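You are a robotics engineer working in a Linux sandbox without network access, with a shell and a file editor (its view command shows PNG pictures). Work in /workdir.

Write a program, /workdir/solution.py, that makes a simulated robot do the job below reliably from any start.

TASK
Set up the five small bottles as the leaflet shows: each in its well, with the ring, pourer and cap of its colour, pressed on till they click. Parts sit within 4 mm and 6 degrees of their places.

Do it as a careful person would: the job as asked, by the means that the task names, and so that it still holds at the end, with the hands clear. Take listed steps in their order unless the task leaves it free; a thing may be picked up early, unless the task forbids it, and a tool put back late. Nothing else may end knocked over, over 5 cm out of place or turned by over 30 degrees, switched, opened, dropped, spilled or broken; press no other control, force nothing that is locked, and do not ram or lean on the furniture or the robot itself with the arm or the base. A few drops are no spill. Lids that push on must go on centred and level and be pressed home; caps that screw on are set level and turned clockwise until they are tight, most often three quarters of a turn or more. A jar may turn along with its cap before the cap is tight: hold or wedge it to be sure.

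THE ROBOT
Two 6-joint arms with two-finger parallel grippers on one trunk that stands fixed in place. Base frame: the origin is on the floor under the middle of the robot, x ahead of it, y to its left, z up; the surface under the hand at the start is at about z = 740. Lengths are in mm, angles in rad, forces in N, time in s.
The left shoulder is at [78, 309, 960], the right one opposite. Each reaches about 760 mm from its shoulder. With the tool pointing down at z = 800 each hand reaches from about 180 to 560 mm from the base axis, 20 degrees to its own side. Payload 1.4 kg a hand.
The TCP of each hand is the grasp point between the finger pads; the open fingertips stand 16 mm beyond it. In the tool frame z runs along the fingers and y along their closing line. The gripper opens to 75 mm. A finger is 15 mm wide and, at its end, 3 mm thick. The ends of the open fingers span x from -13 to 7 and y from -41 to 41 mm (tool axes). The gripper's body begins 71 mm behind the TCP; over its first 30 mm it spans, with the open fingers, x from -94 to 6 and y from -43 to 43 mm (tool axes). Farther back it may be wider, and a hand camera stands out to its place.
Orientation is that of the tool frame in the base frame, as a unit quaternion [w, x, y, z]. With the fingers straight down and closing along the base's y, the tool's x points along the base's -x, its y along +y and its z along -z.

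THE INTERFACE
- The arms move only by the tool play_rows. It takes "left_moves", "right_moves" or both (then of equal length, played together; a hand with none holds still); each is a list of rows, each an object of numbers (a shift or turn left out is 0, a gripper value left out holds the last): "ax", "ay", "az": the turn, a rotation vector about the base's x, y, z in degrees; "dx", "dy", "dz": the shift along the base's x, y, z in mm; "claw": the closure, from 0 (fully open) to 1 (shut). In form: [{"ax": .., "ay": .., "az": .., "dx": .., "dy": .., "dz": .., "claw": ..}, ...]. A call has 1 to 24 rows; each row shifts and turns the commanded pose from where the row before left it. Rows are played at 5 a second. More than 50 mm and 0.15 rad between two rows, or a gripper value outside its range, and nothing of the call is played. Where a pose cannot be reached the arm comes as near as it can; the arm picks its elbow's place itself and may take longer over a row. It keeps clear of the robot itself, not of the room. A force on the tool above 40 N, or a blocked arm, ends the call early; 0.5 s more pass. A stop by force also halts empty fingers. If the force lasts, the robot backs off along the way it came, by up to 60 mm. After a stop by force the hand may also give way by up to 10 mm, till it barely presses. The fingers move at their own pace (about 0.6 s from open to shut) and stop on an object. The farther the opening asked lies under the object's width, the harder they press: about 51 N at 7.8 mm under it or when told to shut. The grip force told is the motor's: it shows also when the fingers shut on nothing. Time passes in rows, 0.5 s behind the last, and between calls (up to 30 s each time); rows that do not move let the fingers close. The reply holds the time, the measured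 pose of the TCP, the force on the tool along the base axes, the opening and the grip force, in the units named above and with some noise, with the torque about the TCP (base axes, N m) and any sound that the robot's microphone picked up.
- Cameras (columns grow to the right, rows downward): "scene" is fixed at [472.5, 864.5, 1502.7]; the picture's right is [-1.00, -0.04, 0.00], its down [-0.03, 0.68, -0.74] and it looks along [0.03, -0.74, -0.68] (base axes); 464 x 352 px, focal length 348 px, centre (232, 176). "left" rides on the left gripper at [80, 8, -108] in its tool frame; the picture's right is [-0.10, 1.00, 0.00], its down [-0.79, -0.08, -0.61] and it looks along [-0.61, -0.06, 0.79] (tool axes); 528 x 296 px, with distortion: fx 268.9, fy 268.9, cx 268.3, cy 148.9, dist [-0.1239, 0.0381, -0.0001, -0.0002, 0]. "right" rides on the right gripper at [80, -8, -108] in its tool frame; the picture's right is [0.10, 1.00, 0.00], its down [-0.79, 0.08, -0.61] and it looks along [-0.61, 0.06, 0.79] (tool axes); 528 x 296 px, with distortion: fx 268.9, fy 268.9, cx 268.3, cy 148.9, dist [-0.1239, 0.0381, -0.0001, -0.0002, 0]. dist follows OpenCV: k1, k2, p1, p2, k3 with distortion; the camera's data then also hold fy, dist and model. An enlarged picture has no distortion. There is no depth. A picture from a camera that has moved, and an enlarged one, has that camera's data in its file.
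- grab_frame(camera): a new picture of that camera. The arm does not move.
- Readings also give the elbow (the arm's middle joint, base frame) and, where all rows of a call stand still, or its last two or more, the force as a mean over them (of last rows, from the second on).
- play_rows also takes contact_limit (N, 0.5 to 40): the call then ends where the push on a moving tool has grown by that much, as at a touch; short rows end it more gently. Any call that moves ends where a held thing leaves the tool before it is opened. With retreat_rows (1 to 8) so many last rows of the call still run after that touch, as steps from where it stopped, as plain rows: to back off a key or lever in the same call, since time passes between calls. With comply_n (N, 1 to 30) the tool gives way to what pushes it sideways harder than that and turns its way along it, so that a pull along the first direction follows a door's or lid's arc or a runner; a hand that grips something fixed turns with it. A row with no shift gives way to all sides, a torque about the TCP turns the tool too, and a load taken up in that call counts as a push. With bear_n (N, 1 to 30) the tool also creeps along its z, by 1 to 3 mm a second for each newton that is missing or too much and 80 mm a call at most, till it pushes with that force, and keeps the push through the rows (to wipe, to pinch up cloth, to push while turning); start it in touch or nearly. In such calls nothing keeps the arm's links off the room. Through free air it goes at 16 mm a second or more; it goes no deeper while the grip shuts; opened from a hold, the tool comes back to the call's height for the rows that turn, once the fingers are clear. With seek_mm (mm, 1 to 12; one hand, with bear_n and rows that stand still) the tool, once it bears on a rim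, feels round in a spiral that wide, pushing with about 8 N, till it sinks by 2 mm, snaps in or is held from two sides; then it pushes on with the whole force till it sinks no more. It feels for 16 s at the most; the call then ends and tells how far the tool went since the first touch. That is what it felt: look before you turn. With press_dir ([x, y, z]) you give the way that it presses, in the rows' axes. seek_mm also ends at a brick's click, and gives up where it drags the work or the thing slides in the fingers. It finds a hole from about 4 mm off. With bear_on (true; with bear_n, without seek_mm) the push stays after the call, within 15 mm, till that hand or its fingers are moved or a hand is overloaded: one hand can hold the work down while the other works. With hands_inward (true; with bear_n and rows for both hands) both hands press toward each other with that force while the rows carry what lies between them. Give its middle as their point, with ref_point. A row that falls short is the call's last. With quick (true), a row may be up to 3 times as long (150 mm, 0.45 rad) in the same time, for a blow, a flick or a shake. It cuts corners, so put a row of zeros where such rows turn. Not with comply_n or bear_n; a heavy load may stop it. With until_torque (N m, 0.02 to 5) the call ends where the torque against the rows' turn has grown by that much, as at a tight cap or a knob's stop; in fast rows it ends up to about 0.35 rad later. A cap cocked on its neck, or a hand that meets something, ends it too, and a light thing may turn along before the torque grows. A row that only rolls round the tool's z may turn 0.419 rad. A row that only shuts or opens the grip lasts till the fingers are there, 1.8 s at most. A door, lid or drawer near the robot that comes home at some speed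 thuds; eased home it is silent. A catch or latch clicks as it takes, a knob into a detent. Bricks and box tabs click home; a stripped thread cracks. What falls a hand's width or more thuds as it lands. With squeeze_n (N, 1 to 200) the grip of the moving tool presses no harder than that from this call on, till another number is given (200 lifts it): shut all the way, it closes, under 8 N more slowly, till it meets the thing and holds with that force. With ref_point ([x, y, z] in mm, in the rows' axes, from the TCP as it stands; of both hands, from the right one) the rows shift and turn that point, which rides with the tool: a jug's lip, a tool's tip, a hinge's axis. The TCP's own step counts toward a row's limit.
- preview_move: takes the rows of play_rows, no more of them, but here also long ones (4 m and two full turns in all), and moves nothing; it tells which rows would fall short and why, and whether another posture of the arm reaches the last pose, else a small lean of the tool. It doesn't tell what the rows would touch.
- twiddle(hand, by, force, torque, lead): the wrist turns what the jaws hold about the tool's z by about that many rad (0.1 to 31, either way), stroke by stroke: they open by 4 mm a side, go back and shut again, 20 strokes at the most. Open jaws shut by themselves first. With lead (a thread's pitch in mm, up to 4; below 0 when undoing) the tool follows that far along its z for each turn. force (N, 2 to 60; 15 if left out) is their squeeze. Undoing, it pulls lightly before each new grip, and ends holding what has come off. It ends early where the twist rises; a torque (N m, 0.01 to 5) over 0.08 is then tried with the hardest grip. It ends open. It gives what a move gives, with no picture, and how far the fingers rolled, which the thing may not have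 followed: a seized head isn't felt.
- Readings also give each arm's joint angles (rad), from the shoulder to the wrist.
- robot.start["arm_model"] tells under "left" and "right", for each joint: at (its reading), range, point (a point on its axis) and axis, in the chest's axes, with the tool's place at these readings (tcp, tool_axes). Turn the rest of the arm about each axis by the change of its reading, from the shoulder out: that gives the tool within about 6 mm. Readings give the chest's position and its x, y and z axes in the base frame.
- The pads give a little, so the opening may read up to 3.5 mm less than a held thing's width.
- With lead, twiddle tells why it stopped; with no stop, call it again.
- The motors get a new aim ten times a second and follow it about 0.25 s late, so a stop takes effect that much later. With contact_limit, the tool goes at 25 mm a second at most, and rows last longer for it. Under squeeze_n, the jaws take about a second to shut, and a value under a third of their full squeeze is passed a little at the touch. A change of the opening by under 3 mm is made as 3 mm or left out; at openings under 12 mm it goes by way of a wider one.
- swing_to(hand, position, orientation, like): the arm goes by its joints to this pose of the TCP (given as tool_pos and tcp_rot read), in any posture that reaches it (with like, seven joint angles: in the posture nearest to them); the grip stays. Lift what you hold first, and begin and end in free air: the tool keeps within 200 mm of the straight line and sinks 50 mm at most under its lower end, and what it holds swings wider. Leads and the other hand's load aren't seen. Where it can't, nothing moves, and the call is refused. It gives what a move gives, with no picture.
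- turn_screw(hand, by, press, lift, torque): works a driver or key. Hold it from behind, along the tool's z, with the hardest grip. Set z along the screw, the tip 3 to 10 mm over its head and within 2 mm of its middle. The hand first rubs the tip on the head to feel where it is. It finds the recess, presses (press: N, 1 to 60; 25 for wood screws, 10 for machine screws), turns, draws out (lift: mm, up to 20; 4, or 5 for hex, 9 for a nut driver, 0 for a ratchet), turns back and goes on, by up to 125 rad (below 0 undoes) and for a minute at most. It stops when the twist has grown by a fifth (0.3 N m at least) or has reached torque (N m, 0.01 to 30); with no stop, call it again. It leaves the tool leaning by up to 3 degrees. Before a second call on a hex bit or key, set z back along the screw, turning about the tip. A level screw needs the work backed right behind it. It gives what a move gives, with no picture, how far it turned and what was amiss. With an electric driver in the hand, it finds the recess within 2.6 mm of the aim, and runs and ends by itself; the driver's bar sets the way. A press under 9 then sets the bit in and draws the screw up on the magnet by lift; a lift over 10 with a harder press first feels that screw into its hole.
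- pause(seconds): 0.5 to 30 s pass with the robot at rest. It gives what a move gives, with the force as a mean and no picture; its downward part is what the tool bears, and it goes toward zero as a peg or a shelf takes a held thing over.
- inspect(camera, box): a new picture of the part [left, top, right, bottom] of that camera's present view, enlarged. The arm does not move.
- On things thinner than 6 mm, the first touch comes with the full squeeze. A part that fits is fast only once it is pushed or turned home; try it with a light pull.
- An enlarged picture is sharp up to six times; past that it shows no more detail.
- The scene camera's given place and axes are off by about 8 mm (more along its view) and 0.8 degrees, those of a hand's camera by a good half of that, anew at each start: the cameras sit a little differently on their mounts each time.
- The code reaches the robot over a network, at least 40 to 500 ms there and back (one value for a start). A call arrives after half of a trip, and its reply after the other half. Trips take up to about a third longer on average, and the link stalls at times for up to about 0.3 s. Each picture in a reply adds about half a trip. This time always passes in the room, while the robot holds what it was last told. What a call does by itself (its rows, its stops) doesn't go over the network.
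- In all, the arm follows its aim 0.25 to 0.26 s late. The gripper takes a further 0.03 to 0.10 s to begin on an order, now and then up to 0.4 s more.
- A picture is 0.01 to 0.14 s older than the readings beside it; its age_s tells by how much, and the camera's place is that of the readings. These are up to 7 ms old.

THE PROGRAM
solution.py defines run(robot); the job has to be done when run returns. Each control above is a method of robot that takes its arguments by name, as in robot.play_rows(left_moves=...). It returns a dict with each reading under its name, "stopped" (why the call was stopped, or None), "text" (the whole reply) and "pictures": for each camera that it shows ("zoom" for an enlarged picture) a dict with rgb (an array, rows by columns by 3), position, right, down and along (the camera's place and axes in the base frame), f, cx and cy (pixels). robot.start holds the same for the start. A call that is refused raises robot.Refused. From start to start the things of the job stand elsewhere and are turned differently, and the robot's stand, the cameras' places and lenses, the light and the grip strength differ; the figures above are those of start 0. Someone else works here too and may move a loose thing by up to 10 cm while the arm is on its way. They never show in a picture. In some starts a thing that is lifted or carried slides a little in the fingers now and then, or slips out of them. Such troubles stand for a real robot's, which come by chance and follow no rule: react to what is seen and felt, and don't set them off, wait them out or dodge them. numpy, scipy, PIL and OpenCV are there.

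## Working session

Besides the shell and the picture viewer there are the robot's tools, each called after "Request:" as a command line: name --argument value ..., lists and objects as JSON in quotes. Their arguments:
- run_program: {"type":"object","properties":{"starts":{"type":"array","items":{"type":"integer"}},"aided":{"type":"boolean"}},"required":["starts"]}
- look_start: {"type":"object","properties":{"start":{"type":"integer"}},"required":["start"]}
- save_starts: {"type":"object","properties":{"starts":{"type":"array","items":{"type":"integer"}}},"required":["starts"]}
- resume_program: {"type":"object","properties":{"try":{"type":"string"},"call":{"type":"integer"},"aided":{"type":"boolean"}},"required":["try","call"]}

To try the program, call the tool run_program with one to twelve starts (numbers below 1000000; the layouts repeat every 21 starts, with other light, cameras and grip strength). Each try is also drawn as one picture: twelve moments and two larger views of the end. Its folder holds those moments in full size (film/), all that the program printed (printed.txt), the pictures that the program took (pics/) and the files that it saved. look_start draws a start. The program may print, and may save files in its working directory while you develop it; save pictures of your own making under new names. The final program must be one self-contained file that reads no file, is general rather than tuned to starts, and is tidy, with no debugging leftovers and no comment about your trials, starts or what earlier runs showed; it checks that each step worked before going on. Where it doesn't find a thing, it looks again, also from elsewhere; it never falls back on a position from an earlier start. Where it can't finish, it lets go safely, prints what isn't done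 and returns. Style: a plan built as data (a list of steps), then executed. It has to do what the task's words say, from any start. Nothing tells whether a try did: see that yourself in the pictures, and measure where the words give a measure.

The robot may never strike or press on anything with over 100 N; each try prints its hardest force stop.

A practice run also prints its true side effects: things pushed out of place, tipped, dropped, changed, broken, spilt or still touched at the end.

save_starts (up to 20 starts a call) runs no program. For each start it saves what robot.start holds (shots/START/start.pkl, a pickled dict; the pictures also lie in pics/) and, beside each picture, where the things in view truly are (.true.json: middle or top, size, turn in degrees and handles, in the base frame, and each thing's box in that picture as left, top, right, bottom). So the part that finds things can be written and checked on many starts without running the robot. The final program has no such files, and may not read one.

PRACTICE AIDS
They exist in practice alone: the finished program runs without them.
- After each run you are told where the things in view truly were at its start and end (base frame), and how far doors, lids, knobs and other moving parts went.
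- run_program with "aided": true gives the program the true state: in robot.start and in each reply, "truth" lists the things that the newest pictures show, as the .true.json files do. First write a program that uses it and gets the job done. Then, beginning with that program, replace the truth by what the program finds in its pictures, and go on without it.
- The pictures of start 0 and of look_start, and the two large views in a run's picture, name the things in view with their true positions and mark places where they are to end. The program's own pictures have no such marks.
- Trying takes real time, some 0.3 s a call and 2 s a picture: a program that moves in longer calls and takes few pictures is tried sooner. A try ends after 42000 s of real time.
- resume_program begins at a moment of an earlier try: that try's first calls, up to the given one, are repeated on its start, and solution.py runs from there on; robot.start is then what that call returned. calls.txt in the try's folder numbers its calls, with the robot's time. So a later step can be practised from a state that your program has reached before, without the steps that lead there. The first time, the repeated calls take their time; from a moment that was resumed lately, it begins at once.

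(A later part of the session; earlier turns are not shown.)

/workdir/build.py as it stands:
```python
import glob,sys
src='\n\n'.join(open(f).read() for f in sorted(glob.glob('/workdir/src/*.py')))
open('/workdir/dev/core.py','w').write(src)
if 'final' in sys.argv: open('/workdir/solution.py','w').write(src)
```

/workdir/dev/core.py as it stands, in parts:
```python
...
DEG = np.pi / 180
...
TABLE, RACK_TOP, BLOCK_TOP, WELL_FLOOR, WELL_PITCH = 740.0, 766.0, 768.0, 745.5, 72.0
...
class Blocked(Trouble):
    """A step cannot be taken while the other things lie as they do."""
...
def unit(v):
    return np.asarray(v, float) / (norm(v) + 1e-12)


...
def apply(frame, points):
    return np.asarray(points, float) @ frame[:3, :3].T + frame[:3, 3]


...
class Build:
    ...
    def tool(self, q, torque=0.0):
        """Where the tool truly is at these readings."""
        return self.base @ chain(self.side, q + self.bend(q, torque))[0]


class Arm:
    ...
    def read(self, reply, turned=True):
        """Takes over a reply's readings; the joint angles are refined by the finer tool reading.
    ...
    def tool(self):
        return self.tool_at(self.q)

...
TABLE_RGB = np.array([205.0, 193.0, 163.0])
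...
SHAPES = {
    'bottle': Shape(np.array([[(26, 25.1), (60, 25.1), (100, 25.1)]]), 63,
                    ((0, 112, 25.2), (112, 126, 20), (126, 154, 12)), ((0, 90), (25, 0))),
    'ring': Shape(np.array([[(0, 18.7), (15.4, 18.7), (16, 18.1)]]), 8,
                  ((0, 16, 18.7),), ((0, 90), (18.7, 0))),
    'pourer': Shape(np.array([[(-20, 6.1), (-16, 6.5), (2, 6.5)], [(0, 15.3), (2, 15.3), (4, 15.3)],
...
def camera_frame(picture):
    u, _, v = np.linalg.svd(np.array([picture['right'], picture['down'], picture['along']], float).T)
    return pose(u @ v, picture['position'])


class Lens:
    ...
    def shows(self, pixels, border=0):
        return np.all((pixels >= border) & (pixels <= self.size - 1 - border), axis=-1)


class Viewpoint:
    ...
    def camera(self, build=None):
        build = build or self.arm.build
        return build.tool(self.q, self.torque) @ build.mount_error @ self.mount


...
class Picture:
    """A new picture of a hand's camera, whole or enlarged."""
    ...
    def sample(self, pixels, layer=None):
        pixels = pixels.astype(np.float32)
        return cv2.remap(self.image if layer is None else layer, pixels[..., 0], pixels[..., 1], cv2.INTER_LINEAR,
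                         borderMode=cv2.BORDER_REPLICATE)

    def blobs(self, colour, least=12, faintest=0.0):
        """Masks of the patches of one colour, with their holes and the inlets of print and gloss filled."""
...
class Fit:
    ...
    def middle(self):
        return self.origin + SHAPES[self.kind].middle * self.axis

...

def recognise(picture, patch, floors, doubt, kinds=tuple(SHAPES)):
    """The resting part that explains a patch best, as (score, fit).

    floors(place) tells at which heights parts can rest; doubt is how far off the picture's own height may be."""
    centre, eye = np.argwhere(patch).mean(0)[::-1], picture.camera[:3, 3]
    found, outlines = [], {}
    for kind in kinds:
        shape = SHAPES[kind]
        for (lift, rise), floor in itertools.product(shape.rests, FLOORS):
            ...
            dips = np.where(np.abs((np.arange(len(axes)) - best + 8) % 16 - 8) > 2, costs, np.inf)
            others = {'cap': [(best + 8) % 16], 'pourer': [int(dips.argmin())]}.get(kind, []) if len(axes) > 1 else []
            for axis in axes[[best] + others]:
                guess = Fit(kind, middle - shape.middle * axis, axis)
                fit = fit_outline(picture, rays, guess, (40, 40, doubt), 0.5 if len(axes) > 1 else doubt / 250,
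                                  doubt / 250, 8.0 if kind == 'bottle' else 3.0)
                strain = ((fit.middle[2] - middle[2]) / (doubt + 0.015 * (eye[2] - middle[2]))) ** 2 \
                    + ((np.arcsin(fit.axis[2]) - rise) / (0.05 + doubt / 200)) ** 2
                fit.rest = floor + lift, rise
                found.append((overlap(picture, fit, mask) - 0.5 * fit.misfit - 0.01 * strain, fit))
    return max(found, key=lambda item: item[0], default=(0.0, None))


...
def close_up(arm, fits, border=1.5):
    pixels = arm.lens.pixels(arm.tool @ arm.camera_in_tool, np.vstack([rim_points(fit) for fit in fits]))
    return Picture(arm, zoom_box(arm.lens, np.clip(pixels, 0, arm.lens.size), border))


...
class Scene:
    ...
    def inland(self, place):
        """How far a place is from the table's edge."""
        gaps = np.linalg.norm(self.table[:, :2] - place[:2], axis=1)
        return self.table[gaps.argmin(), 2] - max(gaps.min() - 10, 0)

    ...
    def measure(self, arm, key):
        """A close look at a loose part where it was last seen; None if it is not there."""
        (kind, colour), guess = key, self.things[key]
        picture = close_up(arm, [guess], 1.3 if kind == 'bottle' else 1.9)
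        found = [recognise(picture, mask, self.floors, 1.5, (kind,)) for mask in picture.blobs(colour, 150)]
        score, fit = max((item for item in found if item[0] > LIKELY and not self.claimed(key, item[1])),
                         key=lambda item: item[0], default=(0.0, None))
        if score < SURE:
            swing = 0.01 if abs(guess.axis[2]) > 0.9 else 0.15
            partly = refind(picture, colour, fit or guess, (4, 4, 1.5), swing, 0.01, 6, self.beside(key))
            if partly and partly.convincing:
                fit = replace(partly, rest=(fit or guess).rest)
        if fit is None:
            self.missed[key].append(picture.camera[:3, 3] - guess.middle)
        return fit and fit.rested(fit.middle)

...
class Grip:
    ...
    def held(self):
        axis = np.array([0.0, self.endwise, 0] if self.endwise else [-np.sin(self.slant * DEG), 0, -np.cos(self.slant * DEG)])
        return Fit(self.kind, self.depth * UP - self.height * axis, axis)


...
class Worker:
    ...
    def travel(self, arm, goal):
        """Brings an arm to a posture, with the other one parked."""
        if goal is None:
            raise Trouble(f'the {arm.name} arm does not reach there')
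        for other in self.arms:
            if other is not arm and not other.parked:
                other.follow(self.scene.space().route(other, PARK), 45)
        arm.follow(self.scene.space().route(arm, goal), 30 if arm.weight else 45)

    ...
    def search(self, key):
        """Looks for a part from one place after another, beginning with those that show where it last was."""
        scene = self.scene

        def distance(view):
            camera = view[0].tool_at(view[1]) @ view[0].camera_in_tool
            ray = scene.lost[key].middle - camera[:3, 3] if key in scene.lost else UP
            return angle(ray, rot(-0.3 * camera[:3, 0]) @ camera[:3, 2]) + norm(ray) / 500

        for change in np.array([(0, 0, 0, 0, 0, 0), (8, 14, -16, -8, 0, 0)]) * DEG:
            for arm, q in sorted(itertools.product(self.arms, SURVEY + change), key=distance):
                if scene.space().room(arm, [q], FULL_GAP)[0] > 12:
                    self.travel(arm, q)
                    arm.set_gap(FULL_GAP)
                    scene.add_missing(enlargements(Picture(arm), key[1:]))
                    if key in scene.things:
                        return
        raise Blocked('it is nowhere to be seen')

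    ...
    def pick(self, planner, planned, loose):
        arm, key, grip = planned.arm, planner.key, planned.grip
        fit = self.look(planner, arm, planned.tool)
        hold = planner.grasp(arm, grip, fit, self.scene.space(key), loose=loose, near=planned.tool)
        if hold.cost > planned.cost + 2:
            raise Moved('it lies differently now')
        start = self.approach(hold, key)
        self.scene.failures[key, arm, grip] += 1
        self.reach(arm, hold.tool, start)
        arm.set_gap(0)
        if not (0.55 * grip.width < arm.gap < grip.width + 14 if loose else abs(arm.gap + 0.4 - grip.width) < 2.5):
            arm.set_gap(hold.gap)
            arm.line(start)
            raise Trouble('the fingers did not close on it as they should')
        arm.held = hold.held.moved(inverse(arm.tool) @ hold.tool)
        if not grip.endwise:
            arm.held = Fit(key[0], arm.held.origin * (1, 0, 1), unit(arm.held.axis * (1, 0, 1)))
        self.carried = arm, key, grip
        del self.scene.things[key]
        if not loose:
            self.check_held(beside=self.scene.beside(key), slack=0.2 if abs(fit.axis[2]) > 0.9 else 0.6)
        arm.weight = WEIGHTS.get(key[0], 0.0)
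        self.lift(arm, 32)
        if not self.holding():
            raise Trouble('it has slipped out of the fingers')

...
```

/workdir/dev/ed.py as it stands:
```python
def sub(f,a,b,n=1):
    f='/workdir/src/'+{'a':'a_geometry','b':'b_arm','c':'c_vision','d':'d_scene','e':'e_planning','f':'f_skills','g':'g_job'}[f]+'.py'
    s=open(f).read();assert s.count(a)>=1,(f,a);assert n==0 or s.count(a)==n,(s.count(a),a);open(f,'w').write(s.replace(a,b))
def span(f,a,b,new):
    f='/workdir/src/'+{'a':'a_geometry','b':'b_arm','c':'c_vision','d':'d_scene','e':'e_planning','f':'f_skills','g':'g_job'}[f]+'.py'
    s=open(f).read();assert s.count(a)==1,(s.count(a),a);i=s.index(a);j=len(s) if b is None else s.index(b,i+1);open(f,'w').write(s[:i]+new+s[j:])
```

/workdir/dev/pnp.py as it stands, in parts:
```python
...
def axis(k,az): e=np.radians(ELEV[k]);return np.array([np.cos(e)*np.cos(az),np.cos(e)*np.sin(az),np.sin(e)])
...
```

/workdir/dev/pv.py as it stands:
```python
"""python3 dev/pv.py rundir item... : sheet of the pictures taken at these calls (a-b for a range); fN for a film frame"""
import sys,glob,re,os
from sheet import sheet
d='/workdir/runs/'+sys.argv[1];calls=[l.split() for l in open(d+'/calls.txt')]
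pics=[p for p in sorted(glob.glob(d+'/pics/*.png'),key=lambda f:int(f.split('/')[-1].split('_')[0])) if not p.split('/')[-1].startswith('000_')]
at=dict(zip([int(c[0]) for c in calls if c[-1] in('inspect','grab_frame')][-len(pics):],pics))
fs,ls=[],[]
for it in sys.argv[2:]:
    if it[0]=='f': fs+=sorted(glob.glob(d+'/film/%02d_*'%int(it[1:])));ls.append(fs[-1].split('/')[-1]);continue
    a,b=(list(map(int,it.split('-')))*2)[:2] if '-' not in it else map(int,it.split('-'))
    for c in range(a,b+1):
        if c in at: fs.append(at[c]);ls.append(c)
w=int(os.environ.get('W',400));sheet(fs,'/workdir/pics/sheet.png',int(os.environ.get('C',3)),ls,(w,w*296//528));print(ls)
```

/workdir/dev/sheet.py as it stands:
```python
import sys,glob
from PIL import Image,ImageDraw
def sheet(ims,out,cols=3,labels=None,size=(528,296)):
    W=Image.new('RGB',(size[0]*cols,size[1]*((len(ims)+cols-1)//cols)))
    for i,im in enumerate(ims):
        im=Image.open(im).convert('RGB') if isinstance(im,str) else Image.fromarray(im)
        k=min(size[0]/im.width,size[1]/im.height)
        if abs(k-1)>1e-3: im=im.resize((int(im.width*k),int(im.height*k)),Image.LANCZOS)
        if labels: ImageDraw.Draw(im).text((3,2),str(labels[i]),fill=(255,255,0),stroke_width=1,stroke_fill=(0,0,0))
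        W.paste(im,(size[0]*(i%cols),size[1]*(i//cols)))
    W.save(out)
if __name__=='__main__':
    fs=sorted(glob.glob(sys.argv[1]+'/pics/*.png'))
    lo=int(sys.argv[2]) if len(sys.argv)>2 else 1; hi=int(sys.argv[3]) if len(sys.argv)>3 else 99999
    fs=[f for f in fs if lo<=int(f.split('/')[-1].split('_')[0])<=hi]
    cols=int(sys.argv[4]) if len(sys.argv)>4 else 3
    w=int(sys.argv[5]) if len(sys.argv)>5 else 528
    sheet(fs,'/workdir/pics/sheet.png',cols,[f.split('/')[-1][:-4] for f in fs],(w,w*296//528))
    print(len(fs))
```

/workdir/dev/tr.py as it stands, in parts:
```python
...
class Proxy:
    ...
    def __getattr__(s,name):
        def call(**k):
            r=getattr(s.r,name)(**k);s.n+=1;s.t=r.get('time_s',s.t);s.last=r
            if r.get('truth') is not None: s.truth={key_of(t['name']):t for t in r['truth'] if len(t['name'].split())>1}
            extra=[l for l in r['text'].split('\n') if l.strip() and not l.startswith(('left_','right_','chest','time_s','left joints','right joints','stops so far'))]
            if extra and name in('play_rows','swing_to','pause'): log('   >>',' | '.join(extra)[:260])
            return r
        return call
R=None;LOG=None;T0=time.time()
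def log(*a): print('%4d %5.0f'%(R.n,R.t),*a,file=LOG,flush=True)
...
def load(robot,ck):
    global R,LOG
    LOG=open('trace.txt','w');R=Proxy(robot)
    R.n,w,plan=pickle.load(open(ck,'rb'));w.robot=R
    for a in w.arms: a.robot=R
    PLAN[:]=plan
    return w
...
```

```bash
cd /workdir && ls runs/058_start44/pics | tail -4; cd dev && python3 pv.py 058_start44 1009-1030 && python3 - <<'EOF'
import glob,json
d='/workdir/runs/058_start44'
calls=[l.split() for l in open(d+'/calls.txt')]
print(calls[1008:1026])
pics=[p for p in sorted(glob.glob(d+'/pics/*.png'),key=lambda f:int(f.split('/')[-1].split('_')[0])) if not p.split('/')[-1].startswith('000_')]
at=dict(zip([int(c[0]) for c in calls if c[-1] in('inspect','grab_frame')][-len(pics):],pics))
for c in range(1009,1030):
    if c in at: j=json.load(open(at[c][:-4]+'.json'));print(c,j.get('position'),j.get('along'))
EOF
```

```text
992_zoom.json
992_zoom.png
997_zoom.json
997_zoom.png
[1011, 1014, 1018, 1026, 1027, 1030]
[['1009', '1358.7', 's', 'swing_to'], ['1010', '1360.1', 's', 'play_rows'], ['1011', '1360.2', 's', 'inspect'], ['1012', '1361.6', 's', 'play_rows'], ['1013', '1362.8', 's', 'play_rows'], ['1014', '1362.9', 's', 'inspect'], ['1015', '1364.4', 's', 'play_rows'], ['1016', '1365.8', 's', 'play_rows'], ['1017', '1367.0', 's', 'play_rows'], ['1018', '1367.1', 's', 'inspect'], ['1019', '1368.8', 's', 'play_rows'], ['1020', '1371.0', 's', 'play_rows'], ['1021', '1372.8', 's', 'play_rows'], ['1022', '1373.6', 's', 'swing_to'], ['1023', '1374.8', 's', 'play_rows'], ['1024', '1378.1', 's', 'play_rows'], ['1025', '1379.5', 's', 'play_rows'], ['1026', '1379.6', 's', 'grab_frame']]
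1011 [359.3, 458.9, 936.0] [0.4041, -0.4453, -0.799]
1014 [361.0, 456.9, 896.9] [0.4085, -0.4467, -0.796]
1018 [360.7, 457.4, 865.4] [0.4075, -0.4466, -0.7966]
1026 [284.6, 249.9, 1091.5] [0.5209, 0.2428, -0.8184]
1027 [284.6, 249.9, 1091.5] [0.5209, 0.2429, -0.8184]
```

View /workdir/pics/sheet.png

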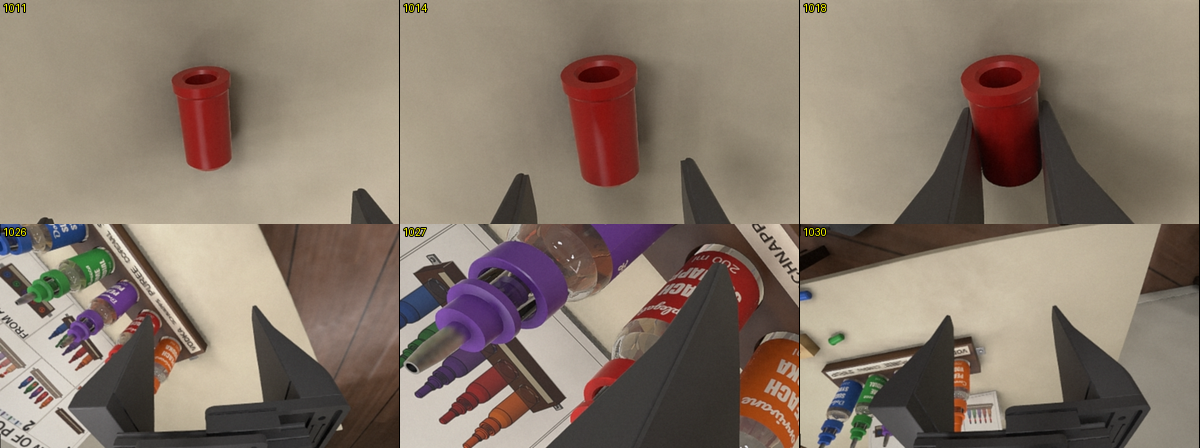

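```bash
cd /workdir/dev && W=320 C=4 python3 pv.py 058_start44 151-217
```

```text
[151, 152, 155, 163, 172, 173, 176, 182, 191, 192, 193, 197, 198, 209, 210, 215, 216]
```

View /workdir/pics/sheet.png

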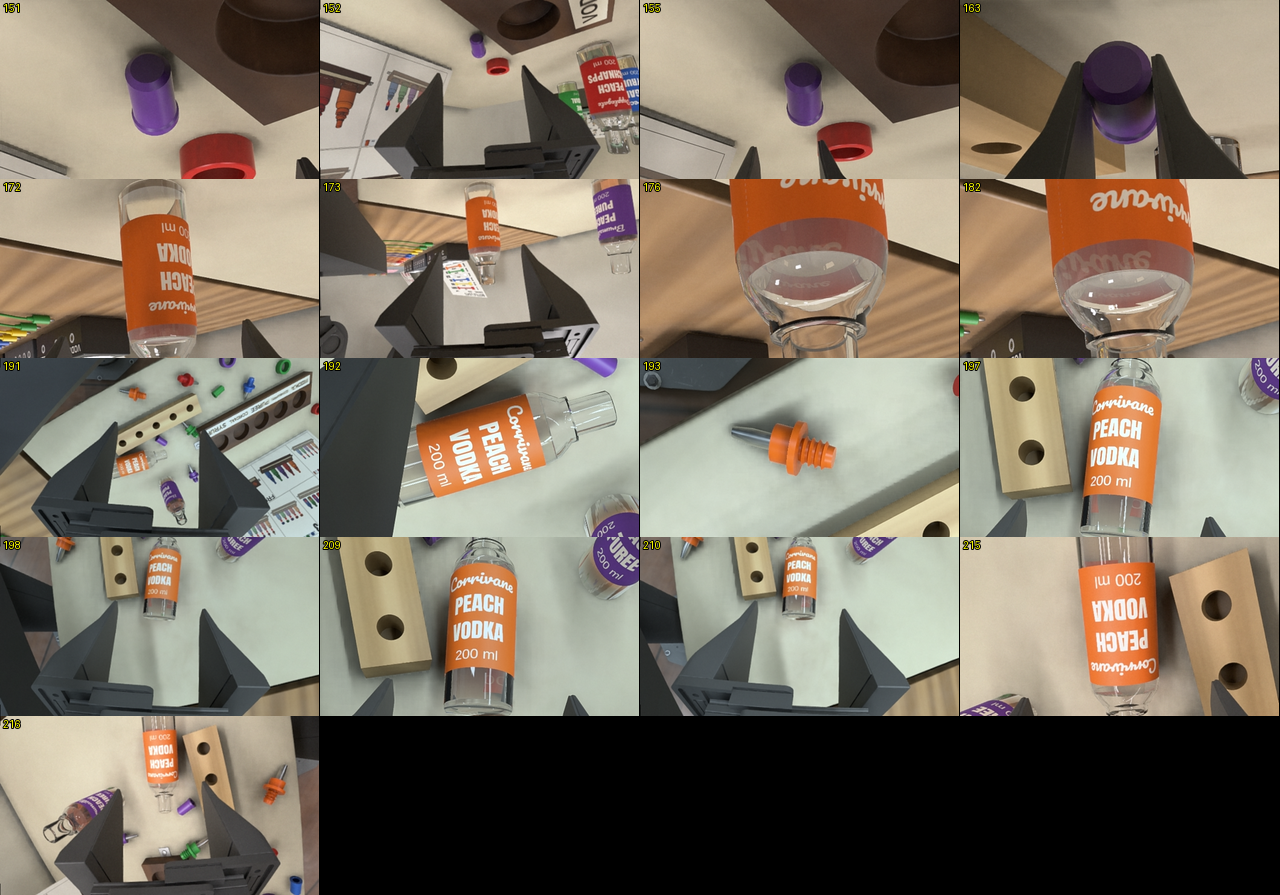

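```bash
cd /workdir && cat > /tmp/e.py <<'EOF'
import sys;sys.path.insert(0,'/workdir/dev')
from ed import *
sub('c','''def recognise(picture, patch, floors''','''def neck_first(picture, fit):
    """Turns a lying bottle the right way round, by the edges of its glass; the label is the same both ways."""
    glass = np.array([(height, sign * radius) for sign in (1, -1)
                      for height, radius in ((3, 25), (8, 25), (133, 12), (139, 12), (145, 12), (151, 12))])
    side = unit(np.cross(fit.axis, fit.middle - picture.camera[:3, 3]))

    def contrast(way):
        points = (way.origin + glass[:, :1] * way.axis)[:, None] + (glass[:, 1:] + np.linspace(-3, 3, 13))[..., None] * side
        pixels = picture.pixels(points)
        grey = picture.sample(pixels).mean(2)
        seen = picture.lens.shows(pixels).all(1) & (grey.max(1) > 80)
        return np.where(seen, np.minimum(np.abs(np.diff(grey, 2)).sum(1), 30), 15).mean()

    return max(fit, replace(fit, origin=2 * fit.middle - fit.origin, axis=-fit.axis), key=contrast)


def recognise(picture, patch, floors''')
sub('c','''                fit.rest = floor + lift, rise
''','''                fit.rest = floor + lift, rise
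                fit = neck_first(picture, fit) if (kind, rise) == ('bottle', 0) else fit
''')
sub('d','''        picture = close_up(arm, [guess], 1.3 if kind == 'bottle' else 1.9)
''','''        picture = close_up(arm, [guess], 1.9 if kind != 'bottle' else 1.3 if guess.axis[2] > 0.9 else 2.4)
''')
sub('f','''30 if arm.weight else 45)''','''45 if arm.held is None else 25)''')
EOF
python3 /tmp/e.py && python3 build.py && cat > dev/t20.py <<'EOF'
import sys,glob,json
from core import *
import core
from PIL import Image
d='/workdir/runs/'+sys.argv[1]
calls=[l.split() for l in open(d+'/calls.txt')]
pics=[p for p in sorted(glob.glob(d+'/pics/*.png'),key=lambda f:int(f.split('/')[-1].split('_')[0])) if not p.split('/')[-1].startswith('000_')]
at=dict(zip([int(c[0]) for c in calls if c[-1] in('inspect','grab_frame')][-len(pics):],pics))
class A: pass
def load(c):
    j=json.load(open(at[c][:-4]+'.json'));j['rgb']=np.array(Image.open(at[c]).convert('RGB'))
    p=Picture.__new__(Picture);p.raw=j['rgb'];p.lens=Lens(j);p.camera=camera_frame(j);p.arm=A()
    px=p.raw.reshape(-1,3).astype(float);v=px.max(1);b=px[(v>=np.percentile(v,55))&(px.min(1)>0.6*v)]
    p.arm.gains=(TABLE_RGB/np.median(b,axis=0)).astype(np.float32)
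    return p
_max=max
def mx(*a,**k):
    if k.get('key') and k['key'].__name__=='contrast': print('   contrast',[round(float(k['key'](x)),1) for x in a],end='')
    return _max(*a,**k)
core.max=mx
for c in sorted(at):
    if any(int(r.split('-')[0])<=c<=int(r.split('-')[1]) for r in sys.argv[3:]):
        p=load(c)
        for m in p.blobs(sys.argv[2],600):
            s,f=recognise(p,m,lambda x:[TABLE],15,('bottle',))
            if f: print(' ',c,'score %.2f'%s,f.middle.round(),(f.axis*100).round())
EOF
cd dev && python3 t20.py 058_start44 orange 190-232 355-430
```

```text
   contrast [10.3, 11.7]  191 score 0.83 [ 360. -181.  756.] [47. 88. -5.]
   contrast [27.4, 11.6]  192 score 0.93 [ 359. -181.  757.] [49. 87. -8.]
   contrast [21.2, 11.4]  197 score 0.96 [ 369. -159.  754.] [50. 86. -7.]
   contrast [17.5, 1.6]  198 score 0.90 [ 369. -158.  753.] [50. 86. -6.]
   contrast [23.8, 13.2]  209 score 0.96 [ 371. -158.  751.] [50. 86. -7.]
   contrast [20.1, 1.8]  210 score 0.90 [ 371. -158.  750.] [50. 87. -6.]
   contrast [11.8, 16.2]  215 score 0.95 [ 371. -165.  762.] [49. 87. -8.]
   contrast [10.5, 12.9]  216 score 0.92 [ 372. -165.  762.] [49. 87. -6.]
   contrast [20.0, 11.1]  221 score 0.96 [ 367. -159.  754.] [50. 87. -6.]
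   contrast [17.5, 5.7]  222 score 0.90 [ 367. -159.  753.] [50. 87. -5.]
   contrast [11.6, 16.2]  363 score 0.96 [ 372. -165.  762.] [49. 87. -7.]
   contrast [10.5, 11.5]  364 score 0.93 [ 372. -165.  762.] [49. 87. -8.]
   contrast [20.0, 11.3]  369 score 0.96 [ 367. -159.  754.] [50. 87. -6.]
   contrast [17.6, 5.6]  370 score 0.91 [ 367. -158.  754.] [50. 87. -4.]
   contrast [11.5, 16.2]  375 score 0.96 [ 372. -165.  762.] [49. 87. -8.]
   contrast [10.5, 11.9]  376 score 0.94 [ 372. -165.  762.] [49. 87. -6.]
   contrast [20.0, 12.2]  381 score 0.94 [ 367. -159.  755.] [50. 87. -6.]
   contrast [17.7, 5.8]  382 score 0.91 [ 367. -158.  753.] [50. 87. -4.]
   contrast [21.1, 11.6]  393 score 0.96 [ 369. -158.  754.] [50. 86. -7.]
   contrast [16.2, 11.9]  399 score 0.96 [ 372. -165.  762.] [49. 87. -7.]
   contrast [10.3, 10.5]  400 score 0.93 [ 372. -165.  762.] [-49. -87.   7.]
   contrast [21.2, 11.7]  405 score 0.95 [ 369. -158.  754.] [50. 87. -7.]
   contrast [16.8, 1.7]  406 score 0.92 [ 369. -158.  753.] [50. 86. -6.]
   contrast [16.2, 12.1]  411 score 0.95 [ 372. -165.  762.] [49. 87. -8.]
   contrast [10.5, 10.5]  412 score 0.94 [ 372. -165.  762.] [-49. -87.   7.]
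   contrast [20.4, 11.6]  417 score 0.96 [ 369. -158.  754.] [50. 86. -7.]
   contrast [17.0, 1.5]  418 score 0.91 [ 369. -158.  753.] [50. 86. -6.]
   contrast [11.7, 16.2]  423 score 0.95 [ 372. -165.  762.] [49. 87. -8.]
   contrast [11.5, 10.6]  424 score 0.92 [ 372. -165.  762.] [49. 87. -8.]
```

```bash
cd /workdir && cat > /tmp/e.py <<'EOF'
import sys;sys.path.insert(0,'/workdir/dev')
from ed import *
sub('f','''        if hold.cost > planned.cost + 2:
            raise Moved''','''        if hold.cost > planned.cost + 2:
            self.scene.failures[key, arm, grip] += 0.5
            raise Moved''')
sub('f','''        for change in np.array([(0, 0, 0, 0, 0, 0), (8, 14, -16, -8, 0, 0)]) * DEG:
''','''        for change in np.array([(0, 0, 0, 0, 0, 0), (8, 14, -16, -8, 0, 0)]) * DEG if scene.failures[key, 'search'] < 3 else ():
''')
sub('f','''        raise Blocked('it is nowhere to be seen')''','''        scene.failures[key, 'search'] += 1
        raise Blocked('it is nowhere to be seen')''')
EOF
python3 /tmp/e.py && python3 build.py && cat >> dev/tr.py <<'EOF'
# practice only: let parts fall in transit, to exercise the recovery
import random
DROP=0.0;DROPPED=set();KINDS=tuple(SHAPES)
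_travel=Worker.travel
def travel(w,arm,goal):
    if not(DROP and w.carried and w.carried[0] is arm and w.carried[1] not in DROPPED and w.carried[1][0] in KINDS): return _travel(w,arm,goal)
    key=w.carried[1];DROPPED.add(key)
    if random.random()>DROP: return _travel(w,arm,goal)
    real=R.r.play_rows;gap=arm.gap
    def fake(**k):
        rows=k.get(arm.name+'_moves')
        if rows is None: return R.__getattr__('play_rows')(**k)
        del R.play_rows
        i=random.randrange(len(rows));rows=[dict(r) for r in rows[:i+2]];rows[i]['claw']=max(0.,1-(gap+12)/75)
        R.play_rows(**{arm.name+'_moves':rows});r=R.play_rows(**{arm.name+'_moves':[{'claw':1.0}]})
        arm.read(r);log('DROPPED',key,'row',i,'at',apply(arm.tool,arm.held.middle),'inland %.0f'%w.scene.inland(arm.tool[:3,3]))
        r=dict(r);r['stopped']='test drop';return r
    R.play_rows=fake
    return _travel(w,arm,goal)
Worker.travel=travel
EOF
cat > solution.py <<'EOF'
import sys;sys.path.insert(0,'/workdir/dev')
import tr
tr.DROP=0.25
run=tr.run
EOF
```

```text
(no output)
```

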